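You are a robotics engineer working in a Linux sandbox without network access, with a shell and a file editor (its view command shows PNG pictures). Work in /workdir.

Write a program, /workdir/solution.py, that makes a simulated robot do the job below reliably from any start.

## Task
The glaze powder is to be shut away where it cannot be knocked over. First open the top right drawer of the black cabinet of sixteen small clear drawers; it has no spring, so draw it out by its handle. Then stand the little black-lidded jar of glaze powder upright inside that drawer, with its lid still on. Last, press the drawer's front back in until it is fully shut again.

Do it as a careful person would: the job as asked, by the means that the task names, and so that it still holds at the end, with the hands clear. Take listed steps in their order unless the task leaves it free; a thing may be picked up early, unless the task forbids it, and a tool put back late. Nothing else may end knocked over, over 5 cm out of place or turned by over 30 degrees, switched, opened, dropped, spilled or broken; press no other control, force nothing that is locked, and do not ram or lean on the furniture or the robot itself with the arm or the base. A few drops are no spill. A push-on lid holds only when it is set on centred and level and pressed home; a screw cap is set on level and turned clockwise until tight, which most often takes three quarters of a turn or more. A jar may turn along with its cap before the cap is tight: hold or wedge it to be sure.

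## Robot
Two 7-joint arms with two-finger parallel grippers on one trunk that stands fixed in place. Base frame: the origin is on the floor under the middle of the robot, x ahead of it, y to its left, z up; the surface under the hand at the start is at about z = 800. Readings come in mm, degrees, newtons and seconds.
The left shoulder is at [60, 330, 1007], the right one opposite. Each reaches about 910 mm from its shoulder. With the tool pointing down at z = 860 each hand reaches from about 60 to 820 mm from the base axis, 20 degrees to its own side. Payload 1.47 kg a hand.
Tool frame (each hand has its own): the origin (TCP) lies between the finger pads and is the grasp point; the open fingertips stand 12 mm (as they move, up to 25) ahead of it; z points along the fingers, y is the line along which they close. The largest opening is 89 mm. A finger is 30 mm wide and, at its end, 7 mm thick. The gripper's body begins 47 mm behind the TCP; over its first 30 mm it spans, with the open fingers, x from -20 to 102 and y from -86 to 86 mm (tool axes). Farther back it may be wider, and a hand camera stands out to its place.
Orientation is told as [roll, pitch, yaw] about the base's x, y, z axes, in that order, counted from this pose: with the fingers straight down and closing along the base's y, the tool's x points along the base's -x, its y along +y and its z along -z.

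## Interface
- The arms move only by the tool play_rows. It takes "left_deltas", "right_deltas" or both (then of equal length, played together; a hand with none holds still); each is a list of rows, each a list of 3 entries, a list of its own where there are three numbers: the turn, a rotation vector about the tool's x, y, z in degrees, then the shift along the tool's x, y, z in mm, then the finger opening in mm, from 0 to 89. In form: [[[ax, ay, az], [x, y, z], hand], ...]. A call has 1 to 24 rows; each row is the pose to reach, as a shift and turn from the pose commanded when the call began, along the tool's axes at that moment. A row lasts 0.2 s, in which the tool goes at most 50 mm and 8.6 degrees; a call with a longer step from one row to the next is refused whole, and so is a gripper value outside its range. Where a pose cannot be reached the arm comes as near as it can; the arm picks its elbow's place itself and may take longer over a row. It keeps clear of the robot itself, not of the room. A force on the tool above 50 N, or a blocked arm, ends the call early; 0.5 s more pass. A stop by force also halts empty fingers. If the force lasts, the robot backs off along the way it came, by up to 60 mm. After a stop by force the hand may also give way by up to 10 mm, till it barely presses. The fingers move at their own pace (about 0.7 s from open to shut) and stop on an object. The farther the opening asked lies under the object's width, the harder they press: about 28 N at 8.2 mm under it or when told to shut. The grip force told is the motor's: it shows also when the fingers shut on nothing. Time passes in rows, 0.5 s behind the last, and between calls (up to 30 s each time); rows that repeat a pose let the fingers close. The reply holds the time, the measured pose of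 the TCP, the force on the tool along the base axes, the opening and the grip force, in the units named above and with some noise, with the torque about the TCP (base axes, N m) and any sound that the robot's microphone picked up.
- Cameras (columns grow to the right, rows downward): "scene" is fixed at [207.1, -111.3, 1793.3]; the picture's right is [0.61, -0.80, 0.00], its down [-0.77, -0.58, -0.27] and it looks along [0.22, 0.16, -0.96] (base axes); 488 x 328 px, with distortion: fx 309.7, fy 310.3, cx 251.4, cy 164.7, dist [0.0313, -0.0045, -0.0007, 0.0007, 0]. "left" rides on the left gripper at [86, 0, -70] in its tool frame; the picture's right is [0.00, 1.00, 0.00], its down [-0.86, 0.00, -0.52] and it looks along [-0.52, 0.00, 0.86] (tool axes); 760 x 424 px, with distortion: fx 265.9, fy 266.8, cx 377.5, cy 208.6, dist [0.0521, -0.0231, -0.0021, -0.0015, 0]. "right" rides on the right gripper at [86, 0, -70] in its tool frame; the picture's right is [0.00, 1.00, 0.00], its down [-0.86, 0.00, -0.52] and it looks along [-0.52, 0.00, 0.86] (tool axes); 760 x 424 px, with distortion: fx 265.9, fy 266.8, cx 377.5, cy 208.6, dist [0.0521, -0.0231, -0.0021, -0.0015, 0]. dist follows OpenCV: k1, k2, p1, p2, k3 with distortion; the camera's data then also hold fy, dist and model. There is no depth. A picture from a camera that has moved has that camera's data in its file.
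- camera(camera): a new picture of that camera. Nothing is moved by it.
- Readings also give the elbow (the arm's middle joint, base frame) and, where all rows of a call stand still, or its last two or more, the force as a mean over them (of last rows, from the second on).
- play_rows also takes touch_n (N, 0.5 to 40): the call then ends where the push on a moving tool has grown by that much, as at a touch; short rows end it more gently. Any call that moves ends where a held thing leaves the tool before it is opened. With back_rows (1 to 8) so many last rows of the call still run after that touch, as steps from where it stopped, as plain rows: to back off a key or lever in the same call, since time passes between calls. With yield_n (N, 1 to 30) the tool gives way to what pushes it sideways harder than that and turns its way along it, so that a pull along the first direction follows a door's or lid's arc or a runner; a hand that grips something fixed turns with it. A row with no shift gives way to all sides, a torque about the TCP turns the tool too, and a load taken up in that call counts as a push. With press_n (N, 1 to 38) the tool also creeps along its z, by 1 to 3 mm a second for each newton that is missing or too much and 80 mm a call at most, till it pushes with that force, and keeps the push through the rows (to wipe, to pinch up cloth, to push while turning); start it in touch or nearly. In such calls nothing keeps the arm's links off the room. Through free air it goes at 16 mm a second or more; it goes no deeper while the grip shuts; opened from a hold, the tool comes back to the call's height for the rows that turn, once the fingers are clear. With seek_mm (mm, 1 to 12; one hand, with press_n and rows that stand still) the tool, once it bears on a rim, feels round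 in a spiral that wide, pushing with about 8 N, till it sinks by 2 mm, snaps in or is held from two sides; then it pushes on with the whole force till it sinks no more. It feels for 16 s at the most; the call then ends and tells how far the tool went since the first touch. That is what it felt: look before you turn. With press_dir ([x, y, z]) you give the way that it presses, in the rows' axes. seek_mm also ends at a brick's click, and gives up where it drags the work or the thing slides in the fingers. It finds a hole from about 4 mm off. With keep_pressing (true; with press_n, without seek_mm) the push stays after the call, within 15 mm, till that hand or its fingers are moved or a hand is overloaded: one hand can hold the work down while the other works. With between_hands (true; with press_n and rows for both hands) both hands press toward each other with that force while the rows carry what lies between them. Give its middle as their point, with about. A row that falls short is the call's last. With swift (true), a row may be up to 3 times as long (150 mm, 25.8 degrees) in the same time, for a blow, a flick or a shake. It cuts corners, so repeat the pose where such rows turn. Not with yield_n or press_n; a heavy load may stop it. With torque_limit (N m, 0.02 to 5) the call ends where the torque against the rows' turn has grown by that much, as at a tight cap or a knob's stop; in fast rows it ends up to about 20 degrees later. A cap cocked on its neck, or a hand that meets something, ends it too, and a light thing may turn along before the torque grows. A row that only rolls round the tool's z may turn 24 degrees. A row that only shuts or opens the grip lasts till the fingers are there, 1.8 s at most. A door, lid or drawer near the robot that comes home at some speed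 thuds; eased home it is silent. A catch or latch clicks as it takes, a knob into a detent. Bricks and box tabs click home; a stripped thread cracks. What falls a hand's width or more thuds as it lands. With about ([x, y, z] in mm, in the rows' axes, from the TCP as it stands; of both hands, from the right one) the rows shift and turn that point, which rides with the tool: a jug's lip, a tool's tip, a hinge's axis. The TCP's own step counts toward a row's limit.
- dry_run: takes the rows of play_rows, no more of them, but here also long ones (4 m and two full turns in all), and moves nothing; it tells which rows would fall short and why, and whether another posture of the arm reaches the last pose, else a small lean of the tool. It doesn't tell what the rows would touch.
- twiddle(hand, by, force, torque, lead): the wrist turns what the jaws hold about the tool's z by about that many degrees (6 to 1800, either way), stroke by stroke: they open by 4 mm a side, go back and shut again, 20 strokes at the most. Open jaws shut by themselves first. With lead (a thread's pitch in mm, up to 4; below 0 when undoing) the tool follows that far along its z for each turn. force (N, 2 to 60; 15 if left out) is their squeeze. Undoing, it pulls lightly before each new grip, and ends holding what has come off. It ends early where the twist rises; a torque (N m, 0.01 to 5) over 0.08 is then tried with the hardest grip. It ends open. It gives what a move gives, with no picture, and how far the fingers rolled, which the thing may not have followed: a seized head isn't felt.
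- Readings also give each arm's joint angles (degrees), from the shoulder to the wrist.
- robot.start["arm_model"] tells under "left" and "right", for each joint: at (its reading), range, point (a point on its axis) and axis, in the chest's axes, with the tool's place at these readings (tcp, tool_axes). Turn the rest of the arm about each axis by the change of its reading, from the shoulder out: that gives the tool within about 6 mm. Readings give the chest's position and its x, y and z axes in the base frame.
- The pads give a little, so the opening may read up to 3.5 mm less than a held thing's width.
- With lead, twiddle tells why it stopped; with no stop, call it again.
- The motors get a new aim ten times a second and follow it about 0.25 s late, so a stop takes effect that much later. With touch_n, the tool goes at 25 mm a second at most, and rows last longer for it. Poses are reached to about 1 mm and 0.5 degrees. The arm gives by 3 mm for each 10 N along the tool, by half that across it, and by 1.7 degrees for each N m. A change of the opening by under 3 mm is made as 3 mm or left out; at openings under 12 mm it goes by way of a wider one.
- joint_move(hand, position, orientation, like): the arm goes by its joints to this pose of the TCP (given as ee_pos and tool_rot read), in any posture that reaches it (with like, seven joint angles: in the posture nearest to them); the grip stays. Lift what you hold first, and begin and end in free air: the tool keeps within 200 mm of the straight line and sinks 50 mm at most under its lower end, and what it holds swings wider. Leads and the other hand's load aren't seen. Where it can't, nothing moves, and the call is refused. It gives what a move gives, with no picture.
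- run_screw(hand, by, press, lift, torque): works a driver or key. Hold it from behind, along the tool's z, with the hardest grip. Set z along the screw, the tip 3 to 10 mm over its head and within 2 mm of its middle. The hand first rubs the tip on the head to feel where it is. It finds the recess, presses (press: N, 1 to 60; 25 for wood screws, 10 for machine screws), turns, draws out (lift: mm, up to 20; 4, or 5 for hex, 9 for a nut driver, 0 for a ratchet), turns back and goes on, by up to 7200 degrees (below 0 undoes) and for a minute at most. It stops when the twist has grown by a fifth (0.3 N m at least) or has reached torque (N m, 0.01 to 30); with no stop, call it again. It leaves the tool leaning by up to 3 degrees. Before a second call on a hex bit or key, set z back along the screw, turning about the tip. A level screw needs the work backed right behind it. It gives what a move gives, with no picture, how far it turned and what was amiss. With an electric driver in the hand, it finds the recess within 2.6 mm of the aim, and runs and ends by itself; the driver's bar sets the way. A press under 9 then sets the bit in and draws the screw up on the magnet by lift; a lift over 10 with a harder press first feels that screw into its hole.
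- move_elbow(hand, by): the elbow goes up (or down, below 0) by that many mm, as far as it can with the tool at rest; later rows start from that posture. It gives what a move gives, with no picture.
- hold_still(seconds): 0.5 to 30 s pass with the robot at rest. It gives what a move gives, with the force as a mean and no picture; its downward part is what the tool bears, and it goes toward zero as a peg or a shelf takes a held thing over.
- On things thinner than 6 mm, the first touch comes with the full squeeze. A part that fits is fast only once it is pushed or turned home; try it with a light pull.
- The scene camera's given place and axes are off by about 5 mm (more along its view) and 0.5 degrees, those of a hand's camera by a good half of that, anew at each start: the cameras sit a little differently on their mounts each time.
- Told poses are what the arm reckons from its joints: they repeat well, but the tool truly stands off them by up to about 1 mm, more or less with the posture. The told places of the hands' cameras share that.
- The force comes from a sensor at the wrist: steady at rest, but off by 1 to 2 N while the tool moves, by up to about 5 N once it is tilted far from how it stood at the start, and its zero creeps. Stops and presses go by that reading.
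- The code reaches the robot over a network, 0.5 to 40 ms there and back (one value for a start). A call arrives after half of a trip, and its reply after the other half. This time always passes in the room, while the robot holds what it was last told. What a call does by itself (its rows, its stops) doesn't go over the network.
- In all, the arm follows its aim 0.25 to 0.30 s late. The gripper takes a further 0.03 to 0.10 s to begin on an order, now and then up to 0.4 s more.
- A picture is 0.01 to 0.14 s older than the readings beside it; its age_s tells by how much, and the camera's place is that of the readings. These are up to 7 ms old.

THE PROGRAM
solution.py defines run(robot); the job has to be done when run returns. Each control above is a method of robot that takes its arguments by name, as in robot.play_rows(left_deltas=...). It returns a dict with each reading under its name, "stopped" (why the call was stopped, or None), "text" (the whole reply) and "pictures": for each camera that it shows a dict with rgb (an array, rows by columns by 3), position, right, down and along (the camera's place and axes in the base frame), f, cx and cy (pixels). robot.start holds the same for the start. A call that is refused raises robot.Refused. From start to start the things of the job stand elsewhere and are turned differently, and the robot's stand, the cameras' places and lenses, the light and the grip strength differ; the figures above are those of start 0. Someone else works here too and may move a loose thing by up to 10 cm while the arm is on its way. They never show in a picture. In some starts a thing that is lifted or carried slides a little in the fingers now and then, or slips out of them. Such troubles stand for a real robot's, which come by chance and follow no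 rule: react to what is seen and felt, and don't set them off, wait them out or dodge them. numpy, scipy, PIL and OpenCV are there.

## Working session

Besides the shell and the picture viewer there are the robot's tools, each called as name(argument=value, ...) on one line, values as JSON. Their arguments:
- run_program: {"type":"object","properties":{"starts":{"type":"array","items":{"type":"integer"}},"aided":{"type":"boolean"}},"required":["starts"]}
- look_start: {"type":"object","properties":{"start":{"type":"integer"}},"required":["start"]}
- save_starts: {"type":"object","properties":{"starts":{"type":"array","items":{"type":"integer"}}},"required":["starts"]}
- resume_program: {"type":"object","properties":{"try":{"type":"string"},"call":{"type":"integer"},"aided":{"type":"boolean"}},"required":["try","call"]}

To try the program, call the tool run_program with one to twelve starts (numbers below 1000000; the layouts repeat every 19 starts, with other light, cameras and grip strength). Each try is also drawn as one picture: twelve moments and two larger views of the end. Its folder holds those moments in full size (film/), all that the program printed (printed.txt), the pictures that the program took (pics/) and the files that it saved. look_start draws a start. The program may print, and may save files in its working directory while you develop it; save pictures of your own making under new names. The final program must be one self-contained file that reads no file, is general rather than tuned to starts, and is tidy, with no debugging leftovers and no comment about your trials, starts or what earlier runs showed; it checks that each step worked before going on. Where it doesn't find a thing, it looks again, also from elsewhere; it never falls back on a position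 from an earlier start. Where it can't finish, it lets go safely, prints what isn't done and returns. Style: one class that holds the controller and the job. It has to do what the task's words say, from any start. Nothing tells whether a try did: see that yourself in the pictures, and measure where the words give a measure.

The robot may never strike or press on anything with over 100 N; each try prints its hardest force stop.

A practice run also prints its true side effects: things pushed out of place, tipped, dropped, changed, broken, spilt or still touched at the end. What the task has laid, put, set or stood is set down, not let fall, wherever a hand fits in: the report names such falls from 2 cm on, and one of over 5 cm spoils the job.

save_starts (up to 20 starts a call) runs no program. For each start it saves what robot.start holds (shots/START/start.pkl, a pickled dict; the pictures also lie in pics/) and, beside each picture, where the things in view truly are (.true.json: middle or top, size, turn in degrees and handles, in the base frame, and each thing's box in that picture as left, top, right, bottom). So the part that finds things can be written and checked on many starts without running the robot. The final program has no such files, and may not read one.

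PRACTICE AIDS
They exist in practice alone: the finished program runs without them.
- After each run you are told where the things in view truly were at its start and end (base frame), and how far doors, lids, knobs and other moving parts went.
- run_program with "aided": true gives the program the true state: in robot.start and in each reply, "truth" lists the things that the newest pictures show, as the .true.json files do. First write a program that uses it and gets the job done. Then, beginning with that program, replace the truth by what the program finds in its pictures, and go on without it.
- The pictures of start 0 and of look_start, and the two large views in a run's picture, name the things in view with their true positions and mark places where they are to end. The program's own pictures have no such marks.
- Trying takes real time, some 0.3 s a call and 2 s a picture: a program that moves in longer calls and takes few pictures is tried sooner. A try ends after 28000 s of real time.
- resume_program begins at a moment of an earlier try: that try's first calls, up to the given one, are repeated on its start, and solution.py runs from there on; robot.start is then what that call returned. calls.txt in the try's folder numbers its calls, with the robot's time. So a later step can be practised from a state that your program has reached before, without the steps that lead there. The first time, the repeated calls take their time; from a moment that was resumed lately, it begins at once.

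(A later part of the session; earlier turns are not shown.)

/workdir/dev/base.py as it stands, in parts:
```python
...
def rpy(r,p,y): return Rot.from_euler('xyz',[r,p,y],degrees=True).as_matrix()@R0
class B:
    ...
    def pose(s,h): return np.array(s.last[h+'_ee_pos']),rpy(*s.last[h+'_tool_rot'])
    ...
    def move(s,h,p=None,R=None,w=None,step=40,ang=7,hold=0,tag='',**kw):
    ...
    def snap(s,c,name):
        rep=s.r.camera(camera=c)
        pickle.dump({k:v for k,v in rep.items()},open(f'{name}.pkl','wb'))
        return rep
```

View /tmp/z.png

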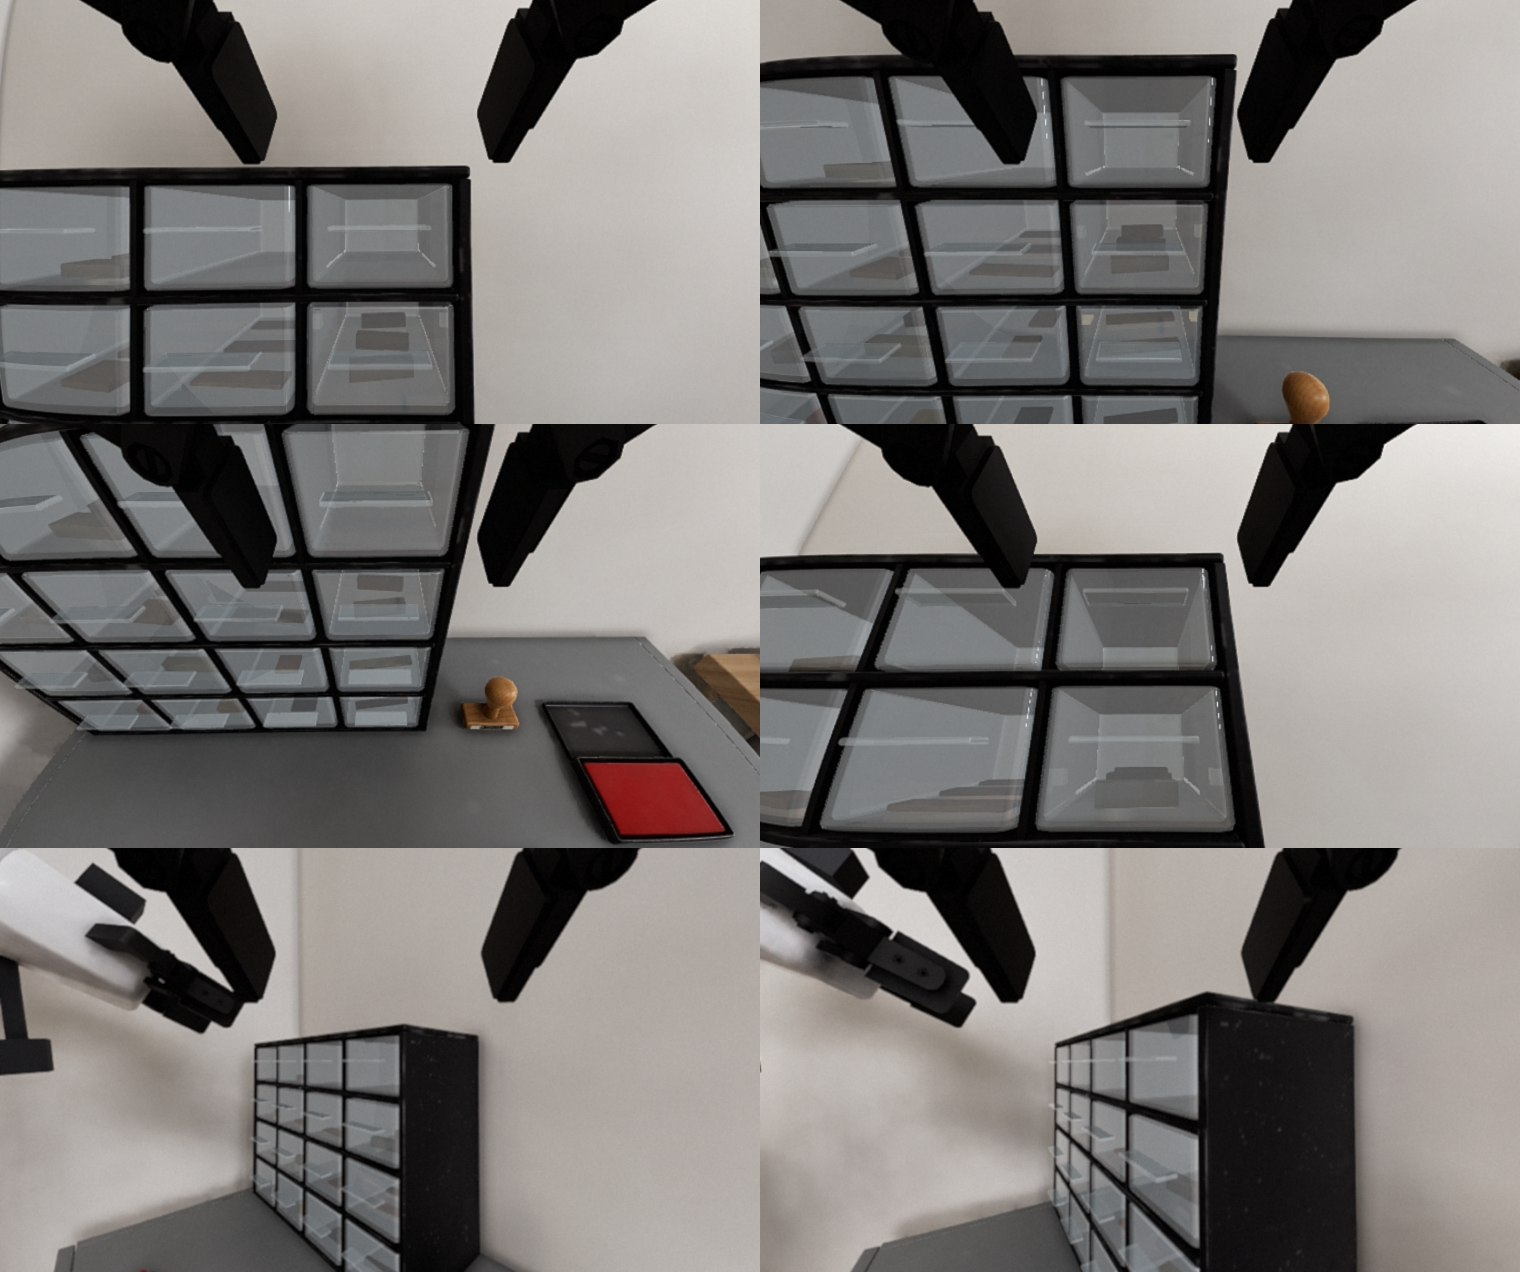

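```bash
cd /workdir; cat > dev/geo.py <<'EOF'
import numpy as np, cv2, json
from PIL import Image
def load(path):
    d=json.load(open(path+'.json')); d={k:(np.array(v) if isinstance(v,list) else v) for k,v in d.items()}
    d['rgb']=np.array(Image.open(path+'.png').convert('RGB')); return d
def proj(c,P):
    P=np.asarray(P,float)-c['position']; z=P@c['along']; x=P@c['right']/z; y=P@c['down']/z
    k1,k2,p1,p2,k3=c['dist']; r=x*x+y*y; g=1+r*(k1+r*(k2+r*k3))
    u=x*g+2*p1*x*y+p2*(r+2*x*x); v=y*g+p1*(r+2*y*y)+2*p2*x*y
    out=np.stack([c['f']*u+c['cx'],c['fy']*v+c['cy']],-1)
    out[(z<=0)|(r>2.8)]=-1e4
    return out
def ray(c,uv):
    K=np.array([[c['f'],0,c['cx']],[0,c['fy'],c['cy']],[0,0,1]])
    n=cv2.undistortPointsIter(np.asarray(uv,float).reshape(-1,1,2),K,c['dist'],None,None,(3,50,1e-9)).reshape(-1,2)
    d=n[:,:1]*c['right']+n[:,1:]*c['down']+c['along']; return d/np.linalg.norm(d,axis=1,keepdims=True)
def rect(c,o,a,b,na,nb):
    i,j=np.meshgrid(np.arange(na),np.arange(nb))
    P=np.array(o)+i[...,None]*np.array(a)+j[...,None]*np.array(b)
    m=proj(c,P).astype('f4'); return cv2.remap(c['rgb'],m[...,0],m[...,1],cv2.INTER_CUBIC)
EOF
cat > /tmp/a.py <<'EOF'
import sys; sys.path.insert(0,'dev')
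from geo import *
fs=['006_left','009_left','011_left','017_right','019_right']
C=[load('runs/002_start0/pics/'+f) for f in fs]
for X in range(580,596,1):
    R=[rect(c,[X,180,1110],[0,-1,0],[0,0,-1],205,150).mean(2) for c in C]
    D=[(r<50)&(r>0) for r in R]
    print(X,[round((D[0]&d)[30:,:195].sum()/(D[0]|d)[30:,:195].sum(),3) for d in D[1:]])
EOF
python3 /tmp/a.py
```

```text
580 [np.float64(0.654), np.float64(0.476), np.float64(0.282), np.float64(0.224)]
581 [np.float64(0.664), np.float64(0.485), np.float64(0.289), np.float64(0.236)]
582 [np.float64(0.654), np.float64(0.51), np.float64(0.321), np.float64(0.249)]
583 [np.float64(0.664), np.float64(0.503), np.float64(0.378), np.float64(0.27)]
584 [np.float64(0.695), np.float64(0.516), np.float64(0.421), np.float64(0.337)]
585 [np.float64(0.695), np.float64(0.512), np.float64(0.477), np.float64(0.391)]
586 [np.float64(0.695), np.float64(0.514), np.float64(0.539), np.float64(0.472)]
587 [np.float64(0.699), np.float64(0.52), np.float64(0.56), np.float64(0.486)]
588 [np.float64(0.703), np.float64(0.502), np.float64(0.603), np.float64(0.442)]
589 [np.float64(0.688), np.float64(0.496), np.float64(0.566), np.float64(0.389)]
590 [np.float64(0.68), np.float64(0.492), np.float64(0.49), np.float64(0.338)]
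591 [np.float64(0.673), np.float64(0.476), np.float64(0.42), np.float64(0.307)]
592 [np.float64(0.664), np.float64(0.456), np.float64(0.387), np.float64(0.301)]
593 [np.float64(0.65), np.float64(0.47), np.float64(0.339), np.float64(0.294)]
594 [np.float64(0.653), np.float64(0.447), np.float64(0.292), np.float64(0.302)]
595 [np.float64(0.639), np.float64(0.437), np.float64(0.243), np.float64(0.282)]
```

```bash
cd /workdir; cat > /tmp/a.py <<'EOF'
import sys; sys.path.insert(0,'dev')
from geo import *
fs=['011_left','017_right']
C=[load('runs/002_start0/pics/'+f) for f in fs]
s=2
out=[]
for c in C:
    r=rect(c,[587,400,1120],[0,-1/s,0],[0,0,-1/s],450*s,340*s).copy()
    r=np.clip(r*1.5,0,255).astype('u1')
    for y in range(-50,401,50): cv2.line(r,((400-y)*s,0),((400-y)*s,12),(255,0,0)); cv2.putText(r,str(y),((400-y)*s+2,22),0,.4,(255,0,0))
    for z in range(800,1101,50): cv2.line(r,(0,(1120-z)*s),(12,(1120-z)*s),(255,0,0)); cv2.putText(r,str(z),(14,(1120-z)*s),0,.4,(255,0,0))
    out.append(r)
Image.fromarray(np.hstack(out)).save('/tmp/z.png')
c=load('runs/002_start0/pics/006_left')
r=rect(c,[587,180,1110],[0,-.5,0],[0,0,-.5],440,300).mean(2)
print('row z=1045',[(180-i/2,int(v)) for i,v in enumerate(r[130]) if i>190 and (i<235 or i>385)])
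print('col y=24',[(1110-i/2,int(v)) for i,v in enumerate(r[:,312]) if i<45 or 150<i<185])
c=load('runs/002_start0/pics/011_left')
# handle on plane z=1063
r=rect(c,[610,70,1064],[0,-.125,0],[-.125,0,0],8*92,8*60)
Image.fromarray(np.clip((r.astype(int)-60)*3,0,255).astype('u1')).save('/tmp/z2.png')
EOF
python3 /tmp/a.py
```

```text
row z=1045 [(84.5, 110), (84.0, 107), (83.5, 113), (83.0, 116), (82.5, 117), (82.0, 121), (81.5, 125), (81.0, 126), (80.5, 124), (80.0, 117), (79.5, 112), (79.0, 111), (78.5, 108), (78.0, 106), (77.5, 106), (77.0, 68), (76.5, 22), (76.0, 4), (75.5, 8), (75.0, 11), (74.5, 12), (74.0, 14), (73.5, 15), (73.0, 10), (72.5, 1), (72.0, 1), (71.5, 2), (71.0, 0), (70.5, 0), (70.0, 15), (69.5, 43), (69.0, 64), (68.5, 74), (68.0, 86), (67.5, 93), (67.0, 98), (66.5, 107), (66.0, 112), (65.5, 116), (65.0, 120), (64.5, 122), (64.0, 123), (63.5, 123), (63.0, 122), (-13.0, 112), (-13.5, 113), (-14.0, 109), (-14.5, 97), (-15.0, 82), (-15.5, 77), (-16.0, 79), (-16.5, 78), (-17.0, 47), (-17.5, 11), (-18.0, 0), (-18.5, 0), (-19.0, 2), (-19.5, 3), (-20.0, 1), (-20.5, 0), (-21.0, 10), (-21.5, 26), (-22.0, 35), (-22.5, 38), (-23.0, 34), (-23.5, 29), (-24.0, 25), (-24.5, 22), (-25.0, 18), (-25.5, 16), (-26.0, 13), (-26.5, 12), (-27.0, 10), (-27.5, 24), (-28.0, 70), (-28.5, 130), (-29.0, 163), (-29.5, 170), (-30.0, 171), (-30.5, 169), (-31.0, 169), (-31.5, 169), (-32.0, 169), (-32.5, 170), (-33.0, 170), (-33.5, 171), (-34.0, 170), (-34.5, 170), (-35.0, 171), (-35.5, 171), (-36.0, 172), (-36.5, 171), (-37.0, 172), (-37.5, 172), (-38.0, 172), (-38.5, 173), (-39.0, 174), (-39.5, 173)]
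col y=24 [(1110.0, 167), (1109.5, 166), (1109.0, 165), (1108.5, 167), (1108.0, 167), (1107.5, 166), (1107.0, 166), (1106.5, 166), (1106.0, 166), (1105.5, 166), (1105.0, 165), (1104.5, 165), (1104.0, 165), (1103.5, 165), (1103.0, 164), (1102.5, 165), (1102.0, 168), (1101.5, 165), (1101.0, 138), (1100.5, 82), (1100.0, 32), (1099.5, 25), (1099.0, 23), (1098.5, 17), (1098.0, 11), (1097.5, 7), (1097.0, 7), (1096.5, 9), (1096.0, 10), (1095.5, 10), (1095.0, 9), (1094.5, 8), (1094.0, 7), (1093.5, 1), (1093.0, 1), (1092.5, 1), (1092.0, 2), (1091.5, 0), (1091.0, 0), (1090.5, 8), (1090.0, 33), (1089.5, 67), (1089.0, 86), (1088.5, 90), (1088.0, 91), (1034.5, 109), (1034.0, 109), (1033.5, 108), (1033.0, 106), (1032.5, 103), (1032.0, 100), (1031.5, 90), (1031.0, 86), (1030.5, 89), (1030.0, 86), (1029.5, 79), (1029.0, 70), (1028.5, 58), (1028.0, 36), (1027.5, 11), (1027.0, 0), (1026.5, 2), (1026.0, 3), (1025.5, 9), (1025.0, 27), (1024.5, 33), (1024.0, 26), (1023.5, 16), (1023.0, 10), (1022.5, 9), (1022.0, 11), (1021.5, 11), (1021.0, 8), (1020.5, 15), (1020.0, 41), (1019.5, 78), (1019.0, 84), (1018.5, 83), (1018.0, 83)]
```

View /tmp/z.png

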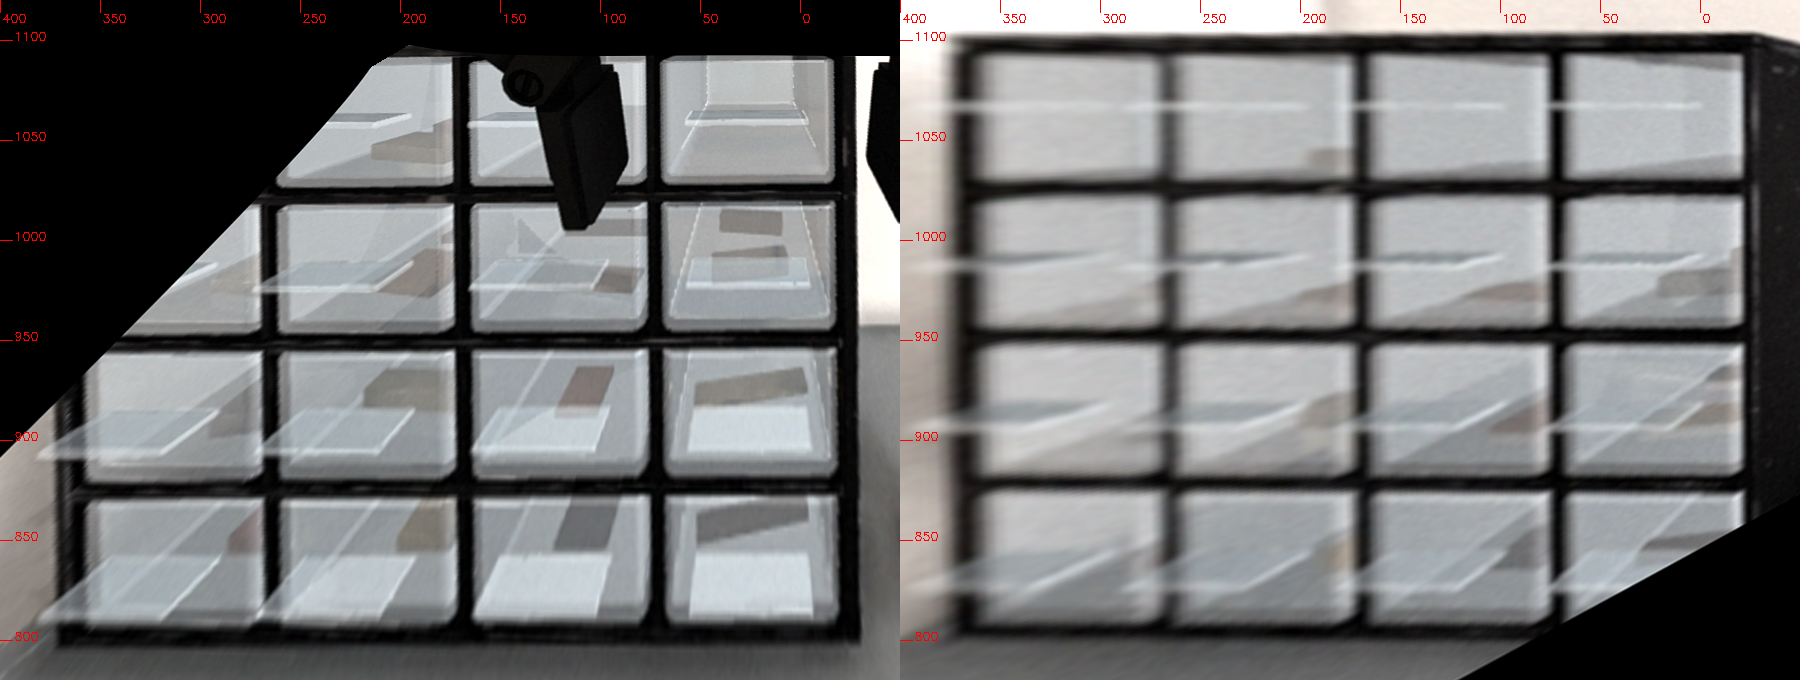

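```bash
cd /workdir; cat > dev/kin.py <<'EOF'
import numpy as np, pickle
from scipy.spatial.transform import Rotation as Rot
M=pickle.load(open('/workdir/shots/0/start.pkl','rb'))['arm_model']
def fk(h,q):
    m=M[h]; R=np.eye(3); t=np.zeros(3); pts=[]; axs=[]
    for a,p,ax,qi in zip(m['at'],m['point'],m['axis'],q):
        p=np.array(p); ax=np.array(ax); pts.append(R@p+t+[0,0,1007]); axs.append(R@ax)
        Ri=Rot.from_rotvec(ax*np.radians(qi-a)).as_matrix()
        t=R@(p-Ri@p)+t; R=R@Ri
    return R@np.array(m['tcp'])+t+[0,0,1007], R@np.array(m['tool_axes']).T, np.array(pts), np.array(axs)
EOF
cat > /tmp/a.py <<'EOF'
import sys; sys.path.insert(0,'dev')
from geo import *; from kin import *
np.set_printoptions(precision=1,suppress=True)
for q in ([38.3, -29.1, 4.8, 101.8, -8.3, 96.1, -139.2],[21.2, -36.6, 12.5, 147.9, -65.6, 26.8, -95.6]):
    p,R,pts,ax=fk('left',q); print(p,pts[3],ax[3].round(2),pts[4])
for s in range(19):
    d=pickle.load(open(f'shots/{s}/start.pkl','rb')); print(s,d['left_joint angles'],d['left_elbow'],d['right_joint angles'],d['right_elbow'])
c=load('shots/0/pics/000_left')
for uv in ([472,30],[467,70]):
    d=ray(c,[uv])[0]; print(c['position']-d*c['position'][2]/d[2])
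for uv in ([117,113],[520,112],[192,270],[130,122],[517,121]):
    d=ray(c,[uv])[0]; print(c['position']+d*(800-c['position'][2])/d[2])
a=Image.open('runs/002_start0/pics/025_right.png').rotate(180).crop((300,120,460,260)).resize((800,700),Image.LANCZOS)
b=Image.open('runs/002_start0/pics/019_right.png').rotate(180).crop((0,20,240,230)).resize((800,700),Image.LANCZOS)
Image.fromarray(np.clip(np.hstack([np.array(a),np.array(b)])*1.6,0,255).astype('u1')).save('/tmp/z.png')
EOF
python3 /tmp/a.py
```

```text
[ 321.2  127.4 1240.4] [ -18.7  386.5 1288.4] [0.7 0.7 0. ] [ 200.9  175.7 1463.7]
[ 455.3  120.5 1111.3] [ -68.6  367.7 1272.8] [0.5 0.8 0.1] [ 231.5  193.8 1217. ]
0 [38.4, -13.5, 2.9, 76.0, 0.8, 117.5, -138.4] [45.0, 339.0, 1303.9] [70.4, -25.2, -27.2, 87.0, -12.4, 115.1, -139.8] [54.8, -416.0, 1292.0]
1 [41.7, -10.1, 2.1, 73.3, 0.4, 116.7, -136.0] [59.2, 327.9, 1304.9] [64.5, -20.8, -24.3, 90.0, -8.9, 109.0, -141.3] [54.1, -393.0, 1298.0]
2 [39.1, -9.9, 3.8, 71.5, 0.7, 118.3, -136.8] [59.1, 326.0, 1305.0] [74.1, -28.3, -28.3, 87.2, -14.6, 117.4, -138.1] [57.1, -431.3, 1286.8]
3 [41.4, -16.6, 0.4, 82.0, 0.1, 114.6, -138.1] [34.9, 351.9, 1303.0] [42.7, -17.1, -2.2, 75.7, -0.8, 121.6, -139.9] [35.0, -355.9, 1302.2]
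4 [44.9, -10.4, -8.3, 84.9, -1.6, 105.4, -143.7] [64.0, 337.2, 1304.9] [46.2, -16.2, -3.5, 78.0, -1.1, 118.1, -137.7] [41.0, -355.0, 1302.9]
5 [57.1, -16.5, -18.6, 92.9, -5.4, 102.8, -142.0] [54.9, 369.0, 1302.0] [64.7, -21.3, -24.4, 91.6, -9.0, 107.6, -140.8] [53.0, -395.1, 1297.2]
6 [38.1, -14.7, 4.8, 84.9, 1.3, 109.6, -136.8] [38.9, 340.9, 1304.0] [68.2, -30.7, -25.9, 103.2, -13.3, 104.5, -137.8] [41.0, -440.1, 1283.0]
7 [38.3, -12.0, 4.7, 77.8, 1.0, 114.1, -136.6] [49.9, 333.0, 1304.1] [65.8, -29.7, -24.7, 103.1, -12.3, 104.0, -138.9] [37.1, -434.2, 1285.2]
8 [44.3, -12.2, -1.1, 73.9, -0.2, 118.3, -137.0] [53.0, 338.1, 1304.0] [55.0, -23.9, -10.1, 81.5, -4.8, 122.0, -136.7] [26.0, -394.1, 1295.9]
9 [43.8, -14.7, -8.5, 89.9, -2.2, 104.6, -145.1] [48.2, 351.9, 1304.1] [48.5, -19.6, -5.5, 82.3, -2.1, 117.3, -137.7] [31.0, -370.0, 1300.9]
10 [40.0, -15.1, 2.7, 83.1, 0.7, 112.0, -137.2] [39.1, 345.0, 1303.9] [71.8, -25.8, -28.0, 90.4, -12.8, 112.3, -138.7] [56.0, -419.0, 1291.1]
11 [42.7, -10.8, 0.9, 73.7, 0.2, 117.1, -136.3] [57.0, 330.9, 1305.0] [71.5, -20.8, -28.6, 88.9, -10.5, 109.3, -139.1] [64.0, -396.1, 1297.0]
12 [42.0, -11.0, -6.2, 85.4, -1.2, 105.5, -144.4] [60.1, 337.0, 1304.9] [69.3, -28.7, -26.3, 97.3, -13.0, 108.3, -138.3] [47.0, -431.0, 1287.0]
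13 [48.9, -15.8, -12.3, 92.8, -3.5, 102.7, -143.9] [48.0, 360.0, 1302.9] [67.1, -22.4, -25.8, 91.3, -10.1, 108.9, -140.2] [54.8, -402.0, 1296.2]
14 [40.5, -9.7, 3.7, 74.5, 0.7, 115.1, -135.6] [60.1, 326.0, 1305.0] [46.1, -19.0, -4.2, 79.7, -1.6, 119.2, -138.7] [31.1, -365.9, 1301.1]
15 [38.9, -13.8, 2.2, 75.5, 0.6, 118.4, -138.7] [44.0, 340.0, 1304.0] [65.8, -24.0, -24.8, 96.1, -10.2, 105.8, -139.9] [49.0, -408.0, 1294.1]
16 [43.0, -14.2, -1.3, 74.1, -0.3, 120.1, -138.4] [45.0, 344.7, 1304.0] [64.8, -21.8, -24.4, 91.0, -9.3, 108.8, -141.0] [52.1, -397.1, 1297.0]
17 [44.1, -12.8, -7.7, 90.7, -1.8, 102.0, -143.8] [55.0, 345.0, 1304.1] [78.4, -25.4, -31.4, 84.1, -14.6, 117.1, -137.3] [70.1, -418.9, 1291.1]
18 [28.9, -10.9, 12.7, 76.0, 2.6, 114.4, -137.6] [50.0, 321.9, 1304.0] [65.8, -32.1, -24.5, 104.3, -13.1, 105.0, -138.8] [32.1, -444.0, 1280.9]
[166.9 502.4   0. ]
[311.9 508.4   0. ]
[ 334.7 -399.2  800. ]
[328.6 389.7 800. ]
[ 749.  -402.9  800. ]
[ 351.6 -382.2  800. ]
[345.6 388.7 800. ]
```

View /tmp/z.png

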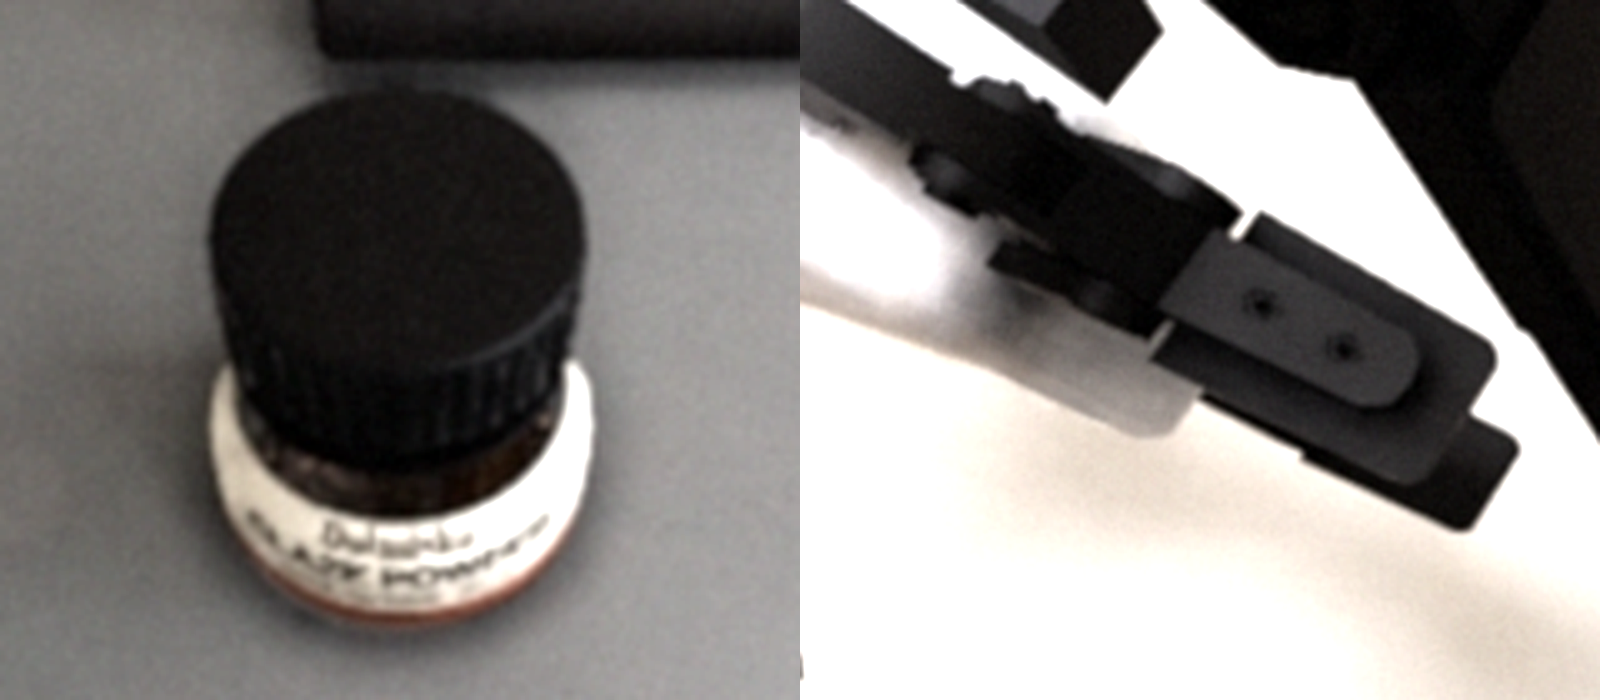

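```bash
cd /workdir; cat dev/base.py > solution.py; cat >> solution.py <<'EOF'
def run(robot):
    b=B(robot)
    T={t['name']:t for t in robot.start['truth']}
    H=np.array(T['top right parts cabinet drawer']['handles'][0])
    F=H+[9.5,0,0]
    J=np.array(T['glaze powder jar']['centre'])
    def drawer(tag):
        rep=b.snap('left',tag+'_l'); b.snap('right',tag+'_r')
        print('   TRUTH',[(t['name'],t.get('now'),t['centre'],t.get('tilt')) for t in rep['truth'] if t['name'] in('top right parts cabinet drawer','glaze powder jar')])
    b.move('left',[450,250,1290],rpy(0,0,0),tag='park'); print(b.last['left_elbow'])
    R=rpy(0,-35,0)
    def tcp(corner,R,tip):   # corner of the finger nearest the front
        return corner-R@np.array([-15,0,tip])
    b.move('right',tcp(F+[-70,0,20],R,20),R,w=76,tag='view'); drawer('a')
    b.move('right',tcp(F+[-25,0,0],R,17),R,hold=2,tag='near'); drawer('b')
    b.move('right',tcp(F+[8,0,0],R,17),R,step=3,touch_n=3,tag='touch'); print(b.last['text'])
    p,_=b.pose('right'); print('corner',p+R@np.array([-15,0,17]))
    b.move('right',p+[-6,0,0],R,hold=3,tag='back')
    b.move('right',w=40,hold=3,tag='grip'); drawer('c')
    b.move('right',hold=3,yield_n=2,tag='settle')
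    p,_=b.pose('right')
    for k in range(1,7):
        b.move('right',p+[-20*k,0,0],R,step=5,yield_n=3,tag='pull')
    drawer('d')
    b.move('right',p+[-135,0,0],R,step=2,touch_n=5,tag='end'); drawer('e')
    b.move('right',w=76,hold=2,tag='open')
    p,_=b.pose('right')
    b.move('right',p+[-30,0,10],R,tag='away'); b.move('right',p+[-30,0,110],R,tag='up'); drawer('f')
    R=rpy(0,-22,0)
    b.move('right',[J[0]-20,J[1],1150],R,w=89,tag='over')
    b.move('right',[J[0],J[1],900],R,tag='above'); drawer('g')
    b.move('right',[J[0],J[1],830],R,step=10,tag='down')
    b.move('right',w=30,hold=3,tag='grip'); drawer('h')
    b.move('right',[J[0],J[1],860],R,step=10,hold=3,tag='lift'); drawer('i')
    b.move('right',[J[0]-20,J[1],1145],R,step=25,tag='rise')
    P=F+[-70,0,0]
    b.move('right',[P[0],P[1],1145],R,step=25,tag='carry'); drawer('j')
    b.move('right',[P[0],P[1],1075],R,step=5,touch_n=4,tag='lower')
    b.move('right',[P[0],P[1],1050],R,step=2,touch_n=3,tag='set'); drawer('k')
    b.move('right',w=52,hold=3,tag='open')
    b.move('right',[P[0],P[1],1140],R,step=10,tag='out'); drawer('l')
    R=rpy(0,-30,0)
    C=F+[-125,0,17]
    b.move('right',tcp(C+[-30,0,50],R,25),R,w=0,tag='pre')
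    b.move('right',tcp(C+[-15,0,0],R,25),R,step=15,tag='pre2'); drawer('m')
    b.move('right',tcp(C+[110,0,0],R,25),R,step=6,touch_n=10,tag='push'); drawer('n')
    b.move('right',tcp(C+[135,0,0],R,25),R,step=2,touch_n=5,tag='home'); drawer('o');print(b.last['text'])
    p,_=b.pose('right'); print('corner',p+R@np.array([-15,0,25]))
    b.move('right',p+[-80,0,40],R,tag='away'); drawer('p')
EOF
```

```text
(no output)
```

run_program(starts=[18], aided=true)

```text
start 18: the program ran to its end; ended at 65 s after 65 calls; force stops 0; side effects: none; picture: runs/003_start18/film.png
truly, at the start (base frame, mm): top right parts cabinet drawer middle [759.0, 24.0, 1048.0], slid to 0.0 (shut 0.0, open 125.0); glaze powder jar middle [561.0, -260.0, 824.0], turned -90.0 degrees; lid middle [561.0, -260.0, 845.0], turned -90.0 degrees
truly, at the end (base frame, mm): top right parts cabinet drawer middle [759.0, 24.0, 1048.0], slid to -0.0 (shut 0.0, open 125.0); glaze powder jar middle [740.0, 24.0, 1055.0], turned -96.0 degrees; model kerbstone middle [717.0, 24.0, 964.0], turned -82.0 degrees; top third parts cabinet drawer middle [759.0, 121.0, 1048.0], slid to 0.0 (shut 0.0, open 125.0); second right parts cabinet drawer middle [759.0, 24.0, 975.0], slid to 0.0 (shut 0.0, open 125.0); model plank middle [714.0, 121.0, 959.0], turned -95.0 degrees; model kerbstone middle [757.0, 24.0, 964.0], turned -96.0 degrees; model door step middle [717.0, 216.0, 1035.0], turned -99.0 degrees; second third parts cabinet drawer middle [759.0, 121.0, 975.0], slid to 0.0 (shut 0.0, open 125.0); model plank middle [759.0, 124.0, 959.0], turned -90.0 degrees; top second parts cabinet drawer middle [759.0, 218.0, 1048.0], slid to 0.0 (shut 0.0, open 125.0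); balsa strip middle [719.0, 24.0, 887.0], turned -83.0 degrees; model door step middle [760.0, 220.0, 1035.0], turned -83.0 degrees; third right parts cabinet drawer middle [759.0, 24.0, 902.0], slid to 0.0 (shut 0.0, open 125.0); cork tile middle [718.0, 218.0, 960.0], turned -97.0 degrees; model floor tile middle [719.0, 124.0, 887.0], turned -89.0 degrees
truly, parts that move: top right parts cabinet drawer slides from 0 (shut) to 125 (open) mm: 0 at the start, 0 to 124.8 on the way, -0 at the end; top second parts cabinet drawer slides from 0 (shut) to 125 (open) mm: 0 at the start, 0 to 0 on the way, 0 at the end; top left parts cabinet drawer slides from 0 (shut) to 125 (open) mm: 0 at the start, 0 to 0 on the way, 0 at the end; top third parts cabinet drawer slides from 0 (shut) to 125 (open) mm: 0 at the start, 0 to 0 on the way, 0 at the end; second second parts cabinet drawer slides from 0 (shut) to 125 (open) mm: 0 at the start, 0 to 0 on the way, 0 at the end; second left parts cabinet drawer slides from 0 (shut) to 125 (open) mm: 0 at the start, 0 to 0 on the way, 0 at the end; second right parts cabinet drawer slides from 0 (shut) to 125 (open) mm: 0 at the start, 0 to 0 on the way, 0 at the end; second third parts cabinet drawer slides from 0 (shut) to 125 (open) mm: 0 at the start, 0 to 0 on the way, 0 at the end
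 53.8 right [505.0, 24.0, 1144.0] [-0.1, -29.8, 0.0] F [0.2, -0.3, 0.3] M [0.03, 0.02, 0.03] w 0.0 g 20.4 q [57.5, 1.1, -11.5, 95.7, -23.4, 63.5, -127.2] stop None
pre2 t 55.3 right [520.6, 23.9, 1094.3] [-0.1, -29.9, 0.0] F [0.2, 0.1, 0.5] M [-0.02, 0.04, 0.0] w 0.0 g 19.6 q [55.9, 3.0, -12.0, 101.6, -24.2, 55.6, -125.6] stop None
   TRUTH [('top right parts cabinet drawer', 124.8, [634.0, 24.0, 1048.0], None), ('glaze powder jar', None, [615.0, 24.0, 1055.0], 0)]
push t 60.8 right [645.4, 24.3, 1094.2] [-0.1, -29.9, 0.0] F [-0.4, 0.0, 0.1] M [0.01, -0.07, 0.01] w 0.0 g 20.4 q [48.1, 23.6, -16.1, 76.1, -12.3, 56.7, -140.7] stop None
   TRUTH [('top right parts cabinet drawer', 14.5, [744.0, 24.0, 1048.0], None), ('glaze powder jar', None, [726.0, 24.0, 1055.0], 0)]
home t 63.5 right [659.8, 24.5, 1094.9] [-0.1, -30.0, 0.0] F [-0.5, -0.4, -0.1] M [0.03, 0.0, 0.02] w 0.0 g 22.1 q [46.4, 26.5, -15.6, 71.8, -11.1, 57.8, -142.2] stop stopped in row 11 (right hand): the force on the tool changed by as much as was asked; the commanded pose now lies on the row's line, as far along as the tool got
   TRUTH [('top right parts cabinet drawer', -0.0, [759.0, 24.0, 1048.0], None), ('glaze powder jar', None, [740.0, 24.0, 1055.0], 0)]
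time: 63.5
left_ee_pos: [449.2, 250.2, 1289.5]
left_tool_rot: [-0.1, -0.1, -0.1]
left_force: [-0.5, -0.3, 0.0]
left_moment: [0.05, -0.06, 0.0]
left_width: 88.8
left_grasp_force: 0.0
left_joint angles: [16.5, 2.0, -5.3, 58.1, 0.3, 119.8, -168.7]
left_elbow: [120.9, 317.0, 1298.1]
right_ee_pos: [659.8, 24.5, 1094.9]
right_tool_rot: [-0.1, -30.0, 0.0]
right_force: [-0.5, -0.4, -0.1]
right_moment: [0.03, 0.0, 0.02]
right_width: 0.0
right_grasp_force: 22.1
right_joint angles: [46.4, 26.5, -15.6, 71.8, -11.1, 57.8, -142.2]
right_elbow: [191.0, -211.9, 1247.1]
right joints allow a turn about the tool's z of: [340.0, -40.0]
chest position: [0.0, -0.1, 1007.0]
chest axes: [[1.0, 0.0, 0.0], [0.0, 1.0, 0.0], [0.0, 0.0, 1.0]]
heard: click
stopped in row 11 (right hand): the force on the tool changed by as much as was asked; the commanded pose now lies on the row's line, as far along as the tool got
corner [ 685.29038106   24.5        1080.74936491]
away t 64.7 right [580.1, 24.1, 1133.3] [0.4, -30.1, 0.2] F [0.2, 0.2, -0.3] M [-0.03, 0.01, -0.01] w 0.0 g 20.5 q [52.5, 12.0, -14.3, 85.2, -17.5, 60.1, -135.6] stop None
   TRUTH [('top right parts cabinet drawer', -0.0, [759.0, 24.0, 1048.0], None), ('glaze powder jar', None, [740.0, 24.0, 1055.0], 0)]
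```

```bash
cd /workdir/runs/003_start18; grep -v -E '^(left|right|chest|time)' printed.txt | sed 's/top right parts cabinet //; s/glaze powder //; s/stopped in row/row/; s/: the force on the tool changed.*/ TOUCH/' | head -60; ls pics | grep png | tr '\n' ' '
```

```text
park t 1.8 left [449.3, 250.7, 1290.3] [-0.2, -0.2, -0.1] F [-0.4, -0.3, 0.4] M [0.06, -0.05, 0.01] w 88.8 g 0.1 q [16.5, 2.1, -5.4, 57.8, 0.4, 119.9, -168.8] stop None
[121.9, 317.1, 1297.9]
view t 4.3 right [591.7, 24.5, 1090.0] [-0.5, -34.8, 0.2] F [0.1, 0.2, -0.3] M [-0.02, -0.03, -0.04] w 75.9 g 0.1 q [63.8, 12.5, -27.1, 94.6, -21.1, 48.4, -130.9] stop None
   TRUTH [('drawer', 0.0, [759.0, 24.0, 1048.0], None), ('jar', None, [561.0, -260.0, 824.0], 0)]
near t 5.6 right [638.8, 24.4, 1069.1] [0.2, -35.1, -0.1] F [-0.4, -0.1, 0.2] M [0.02, -0.05, 0.01] w 75.9 g 0.0 q [60.3, 20.9, -29.0, 88.5, -13.7, 44.5, -137.0] stop None
   TRUTH [('drawer', 0.0, [759.0, 24.0, 1048.0], None), ('jar', None, [561.0, -260.0, 824.0], 0)]
touch t 8.3 right [663.0, 24.3, 1068.0] [0.1, -35.1, -0.1] F [-0.6, 0.0, 0.2] M [0.0, -0.04, 0.0] w 75.9 g 0.1 q [56.5, 25.1, -27.5, 82.9, -10.7, 45.3, -140.1] stop row 10 (right hand) TOUCH
row 10 (right hand) TOUCH
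corner [ 685.03808008   24.3        1062.67806179]
back t 9.6 right [656.7, 23.9, 1068.5] [0.1, -35.1, -0.1] F [-0.1, 0.0, 0.1] M [0.0, -0.02, 0.0] w 75.9 g 0.0 q [57.4, 23.9, -27.7, 84.4, -11.6, 45.1, -139.2] stop None
grip t 11.5 right [656.3, 25.0, 1068.8] [0.3, -35.1, -0.1] F [0.0, 3.4, 0.1] M [0.12, -0.1, 0.39] w 55.6 g 28.1 q [57.3, 23.9, -27.6, 84.4, -11.5, 44.9, -139.3] stop None
   TRUTH [('drawer', 0.1, [759.0, 24.0, 1048.0], None), ('jar', None, [561.0, -260.0, 824.0], 0)]
settle t 12.9 right [656.6, 25.0, 1068.7] [0.3, -35.1, 0.0] F [-1.2, 0.5, -0.1] M [0.57, -0.01, 0.71] w 55.6 g 28.1 q [57.2, 24.0, -27.5, 84.3, -11.4, 45.0, -139.4] stop None
pull t 14.2 right [636.5, 24.8, 1068.4] [0.2, -35.7, -0.3] F [0.0, 2.2, 0.1] M [-0.24, -0.05, -0.43] w 55.6 g 27.9 q [60.2, 20.3, -28.4, 89.5, -15.2, 43.8, -135.6] stop None
pull t 15.5 right [617.0, 25.1, 1068.5] [0.1, -35.1, -0.2] F [0.1, -0.8, -0.1] M [0.76, -0.08, 0.75] w 55.6 g 28.5 q [62.3, 17.1, -28.4, 93.0, -17.7, 44.4, -133.1] stop None
pull t 17.1 right [596.9, 25.1, 1068.7] [-0.4, -34.8, -0.2] F [0.1, -0.6, 0.0] M [0.88, -0.07, 0.6] w 55.6 g 27.8 q [64.4, 14.1, -28.4, 96.3, -20.6, 45.3, -130.2] stop None
pull t 18.6 right [576.6, 25.1, 1068.6] [-0.6, -34.8, -0.1] F [-0.5, 0.6, 0.4] M [-0.05, 0.07, -0.51] w 55.6 g 28.6 q [66.5, 10.8, -28.3, 99.8, -23.9, 45.9, -126.8] stop None
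pull t 20.1 right [556.4, 25.2, 1068.6] [-1.2, -35.4, -0.1] F [0.1, 0.7, 0.3] M [0.12, 0.06, 0.56] w 55.6 g 28.3 q [68.5, 7.8, -27.9, 103.0, -28.1, 46.9, -122.5] stop None
pull t 21.5 right [536.4, 25.3, 1068.6] [-0.7, -35.0, -0.3] F [0.3, 0.7, 0.3] M [-0.26, 0.08, 0.53] w 55.6 g 27.6 q [69.7, 4.6, -26.9, 106.1, -30.0, 47.8, -120.0] stop None
   TRUTH [('drawer', 120.1, [639.0, 24.0, 1048.0], None), ('jar', None, [561.0, -260.0, 824.0], 0)]
end t 23.0 right [532.0, 25.1, 1068.5] [0.0, -34.7, -0.4] F [-0.2, 1.4, 0.4] M [-0.72, 0.05, -0.48] w 55.6 g 27.4 q [69.7, 3.7, -26.6, 107.1, -30.0, 47.3, -119.9] stop row 5 (right hand) TOUCH
   TRUTH [('drawer', 124.8, [634.0, 24.0, 1048.0], None), ('jar', None, [561.0, -260.0, 824.0], 0)]
open t 24.6 right [532.0, 24.6, 1069.6] [0.8, -34.5, -0.8] F [0.0, -0.1, 0.3] M [0.02, 0.02, 0.03] w 75.9 g 0.1 q [69.5, 3.4, -26.7, 107.2, -29.3, 47.0, -120.2] stop None
away t 25.3 right [501.8, 24.5, 1078.7] [-0.2, -35.3, -0.3] F [-0.3, -0.4, -0.1] M [0.06, -0.06, 0.03] w 75.9 g 0.0 q [71.4, -1.2, -24.5, 110.3, -34.1, 50.5, -115.5] stop None
up t 26.4 right [502.0, 25.5, 1179.9] [0.1, -34.8, 0.1] F [0.0, 0.0, -0.2] M [0.01, -0.04, 0.0] w 75.9 g 0.1 q [70.6, -0.9, -22.6, 94.2, -28.2, 64.4, -124.9] stop None
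   TRUTH [('drawer', 124.8, [634.0, 24.0, 1048.0], None), ('jar', None, [561.0, -260.0, 824.0], 0)]
over t 29.4 right [541.7, -259.5, 1150.4] [0.1, -22.0, 0.1] F [0.0, 0.0, 0.1] M [0.01, -0.01, 0.01] w 88.8 g 0.0 q [63.5, -21.4, -43.1, 108.6, -23.4, 67.3, -155.0] stop None
above t 31.3 right [561.5, -260.8, 900.4] [0.1, -22.0, 0.0] F [0.0, 0.2, -0.1] M [-0.02, -0.04, 0.0] w 88.8 g 0.0 q [66.2, 0.7, -57.9, 136.7, -6.8, 21.3, -165.8] stop None
   TRUTH [('drawer', 124.8, [634.0, 24.0, 1048.0], None), ('jar', None, [561.0, -260.0, 824.0], 0)]
down t 34.3 right [560.5, -260.7, 830.3] [0.1, -22.0, 0.1] F [-0.1, 0.2, 0.0] M [-0.03, -0.03, -0.01] w 88.8 g 0.0 q [38.6, 11.4, -28.7, 139.4, 8.2, 9.0, -176.5] stop None
grip t 36.0 right [560.4, -260.7, 830.3] [0.1, -22.0, 0.1] F [0.1, 0.2, -0.1] M [-0.03, 0.01, -0.02] w 44.0 g 27.8 q [38.6, 11.4, -28.6, 139.4, 8.2, 9.0, -176.5] stop None
   TRUTH [('drawer', 124.8, [634.0, 24.0, 1048.0], None), ('jar', None, [561.0, -260.0, 824.0], 1)]
lift t 37.8 right [560.8, -260.3, 859.7] [-0.4, -21.9, 0.0] F [-0.1, 0.2, 0.0] M [-0.03, 0.0, 0.0] w 44.0 g 28.0 q [42.7, 6.8, -33.9, 138.6, -1.0, 14.2, -169.2] stop None
   TRUTH [('drawer', 124.8, [634.0, 24.0, 1048.0], None), ('jar', None, [561.0, -260.0, 853.0], 1)]
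rise t 40.7 right [540.3, -259.6, 1144.9] [0.2, -22.2, -0.2] F [-0.1, -0.2, -0.3] M [0.04, -0.02, 0.01] w 43.5 g 28.0 q [43.2, -17.5, -27.8, 110.7, -15.1, 63.7, -160.7] stop None
carry t 43.8 right [616.4, 24.0, 1143.9] [0.1, -22.1, -0.1] F [-0.1, 0.1, 0.0] M [0.01, -0.02, -0.01] w 43.5 g 28.2 q [47.5, 26.4, -16.5, 60.3, -4.9, 75.7, -145.6] stop None
   TRUTH [('drawer', 124.8, [634.0, 24.0, 1048.0], None), ('jar', None, [617.0, 24.0, 1137.0], 0)]
lower t 47.4 right [615.0, 23.5, 1075.6] [-0.4, -21.9, 0.1] F [-0.2, 0.1, -0.3] M [-0.02, -0.04, -0.01] w 43.5 g 27.7 q [48.5, 23.0, -15.8, 76.4, -7.3, 63.6, -142.8] stop None
set t 48.9 right [614.8, 24.3, 1071.0] [-0.4, -21.9, 0.1] F [-0.5, 0.3, 0.4] M [0.0, -0.03, 0.01] w 43.5 g 28.0 q [48.5, 23.1, -15.6, 77.0, -7.5, 63.0, -142.6] stop row 5 (right hand) TOUCH
   TRUTH [('drawer', 124.8, [634.0, 24.0, 1048.0], None), ('jar', None, [616.0, 24.0, 1065.0], 1)]
open t 50.4 right [615.0, 25.0, 1073.2] [0.1, -21.8, 0.0] F [-0.1, 2.5, 2.7] M [-0.06, -0.01, -0.01] w 49.1 g 0.1 q [48.2, 23.0, -15.4, 76.7, -7.0, 63.0, -142.8] stop None
out t 52.5 right [615.3, 22.5, 1138.3] [-0.1, -22.2, 0.0] F [0.2, -0.1, 0.3] M [0.01, 0.03, 0.01] w 51.6 g 0.0 q [46.5, 25.3, -14.6, 62.8, -6.4, 74.3, -144.9] stop None
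   TRUTH [('drawer', 124.8, [634.0, 24.0, 1048.0], None), ('jar', None, [615.0, 24.0, 1055.0], 0)]
pre t 53.8 right [505.0, 24.0, 1144.0] [-0.1, -29.8, 0.0] F [0.2, -0.3, 0.3] M [0.03, 0.02, 0.03] w 0.0 g 20.4 q [57.5, 1.1, -11.5, 95.7, -23.4, 63.5, -127.2] stop None
pre2 t 55.3 right [520.6, 23.9, 1094.3] [-0.1, -29.9, 0.0] F [0.2, 0.1, 0.5] M [-0.02, 0.04, 0.0] w 0.0 g 19.6 q [55.9, 3.0, -12.0, 101.6, -24.2, 55.6, -125.6] stop None
   TRUTH [('drawer', 124.8, [634.0, 24.0, 1048.0], None), ('jar', None, [615.0, 24.0, 1055.0], 0)]
push t 60.8 right [645.4, 24.3, 1094.2] [-0.1, -29.9, 0.0] F [-0.4, 0.0, 0.1] M [0.01, -0.07, 0.01] w 0.0 g 20.4 q [48.1, 23.6, -16.1, 76.1, -12.3, 56.7, -140.7] stop None
   TRUTH [('drawer', 14.5, [744.0, 24.0, 1048.0], None), ('jar', None, [726.0, 24.0, 1055.0], 0)]
home t 63.5 right [659.8, 24.5, 1094.9] [-0.1, -30.0, 0.0] F [-0.5, -0.4, -0.1] M [0.03, 0.0, 0.02] w 0.0 g 22.1 q [46.4, 26.5, -15.6, 71.8, -11.1, 57.8, -142.2] stop row 11 (right hand) TOUCH
   TRUTH [('drawer', -0.0, [759.0, 24.0, 1048.0], None), ('jar', None, [740.0, 24.0, 1055.0], 0)]
heard: click
row 11 (right hand) TOUCH
corner [ 685.29038106   24.5        1080.74936491]
away t 64.7 right [580.1, 24.1, 1133.3] [0.4, -30.1, 0.2] F [0.2, 0.2, -0.3] M [-0.03, 0.01, -0.01] w 0.0 g 20.5 q [52.5, 12.0, -14.3, 85.2, -17.5, 60.1, -135.6] stop None
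   TRUTH [('drawer', -0.0, [759.0, 24.0, 1048.0], None), ('jar', None, [740.0, 24.0, 1055.0], 0)]
000_left.png 000_right.png 000_scene.png 003_left.png 004_right.png 007_left.png 008_right.png 013_left.png 014_right.png 023_left.png 024_right.png 027_left.png 028_right.png 032_left.png 033_right.png 037_left.png 038_right.png 042_left.png 043_right.png 045_left.png 046_right.png 050_left.png 051_right.png 055_left.png 056_right.png 059_left.png 060_right.png 064_left.png 065_right.png 068_left.png 069_right.png 071_left.png 072_right.png 074_left.png 075_right.png 
```

```bash
cd /workdir; cat > dev/mont.py <<'EOF'
import sys,pickle
from PIL import Image, ImageDraw
d=sys.argv[1]; fs=sys.argv[2:]
cols=2 if len(fs)<=6 else 3
M=Image.new('RGB',(760*cols,424*((len(fs)+cols-1)//cols)))
for i,f in enumerate(fs):
    if f[0].isdigit(): im=Image.open(f'{d}/pics/{f}.png')
    else: im=Image.fromarray(list(pickle.load(open(f'{d}/{f}.pkl','rb'))['pictures'].values())[0]['rgb'])
    if im.size[0]==760: im=im.rotate(180)
    ImageDraw.Draw(im).text((4,4),f,fill=(255,0,0))
    M.paste(im,((i%cols)*760,(i//cols)*424))
M.save('/tmp/z.png')
EOF
python3 dev/mont.py runs/003_start18 a_r c_r c_l e_l f_r g_r i_r j_r k_l l_r m_r p_r
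```

```text
(no output)
```

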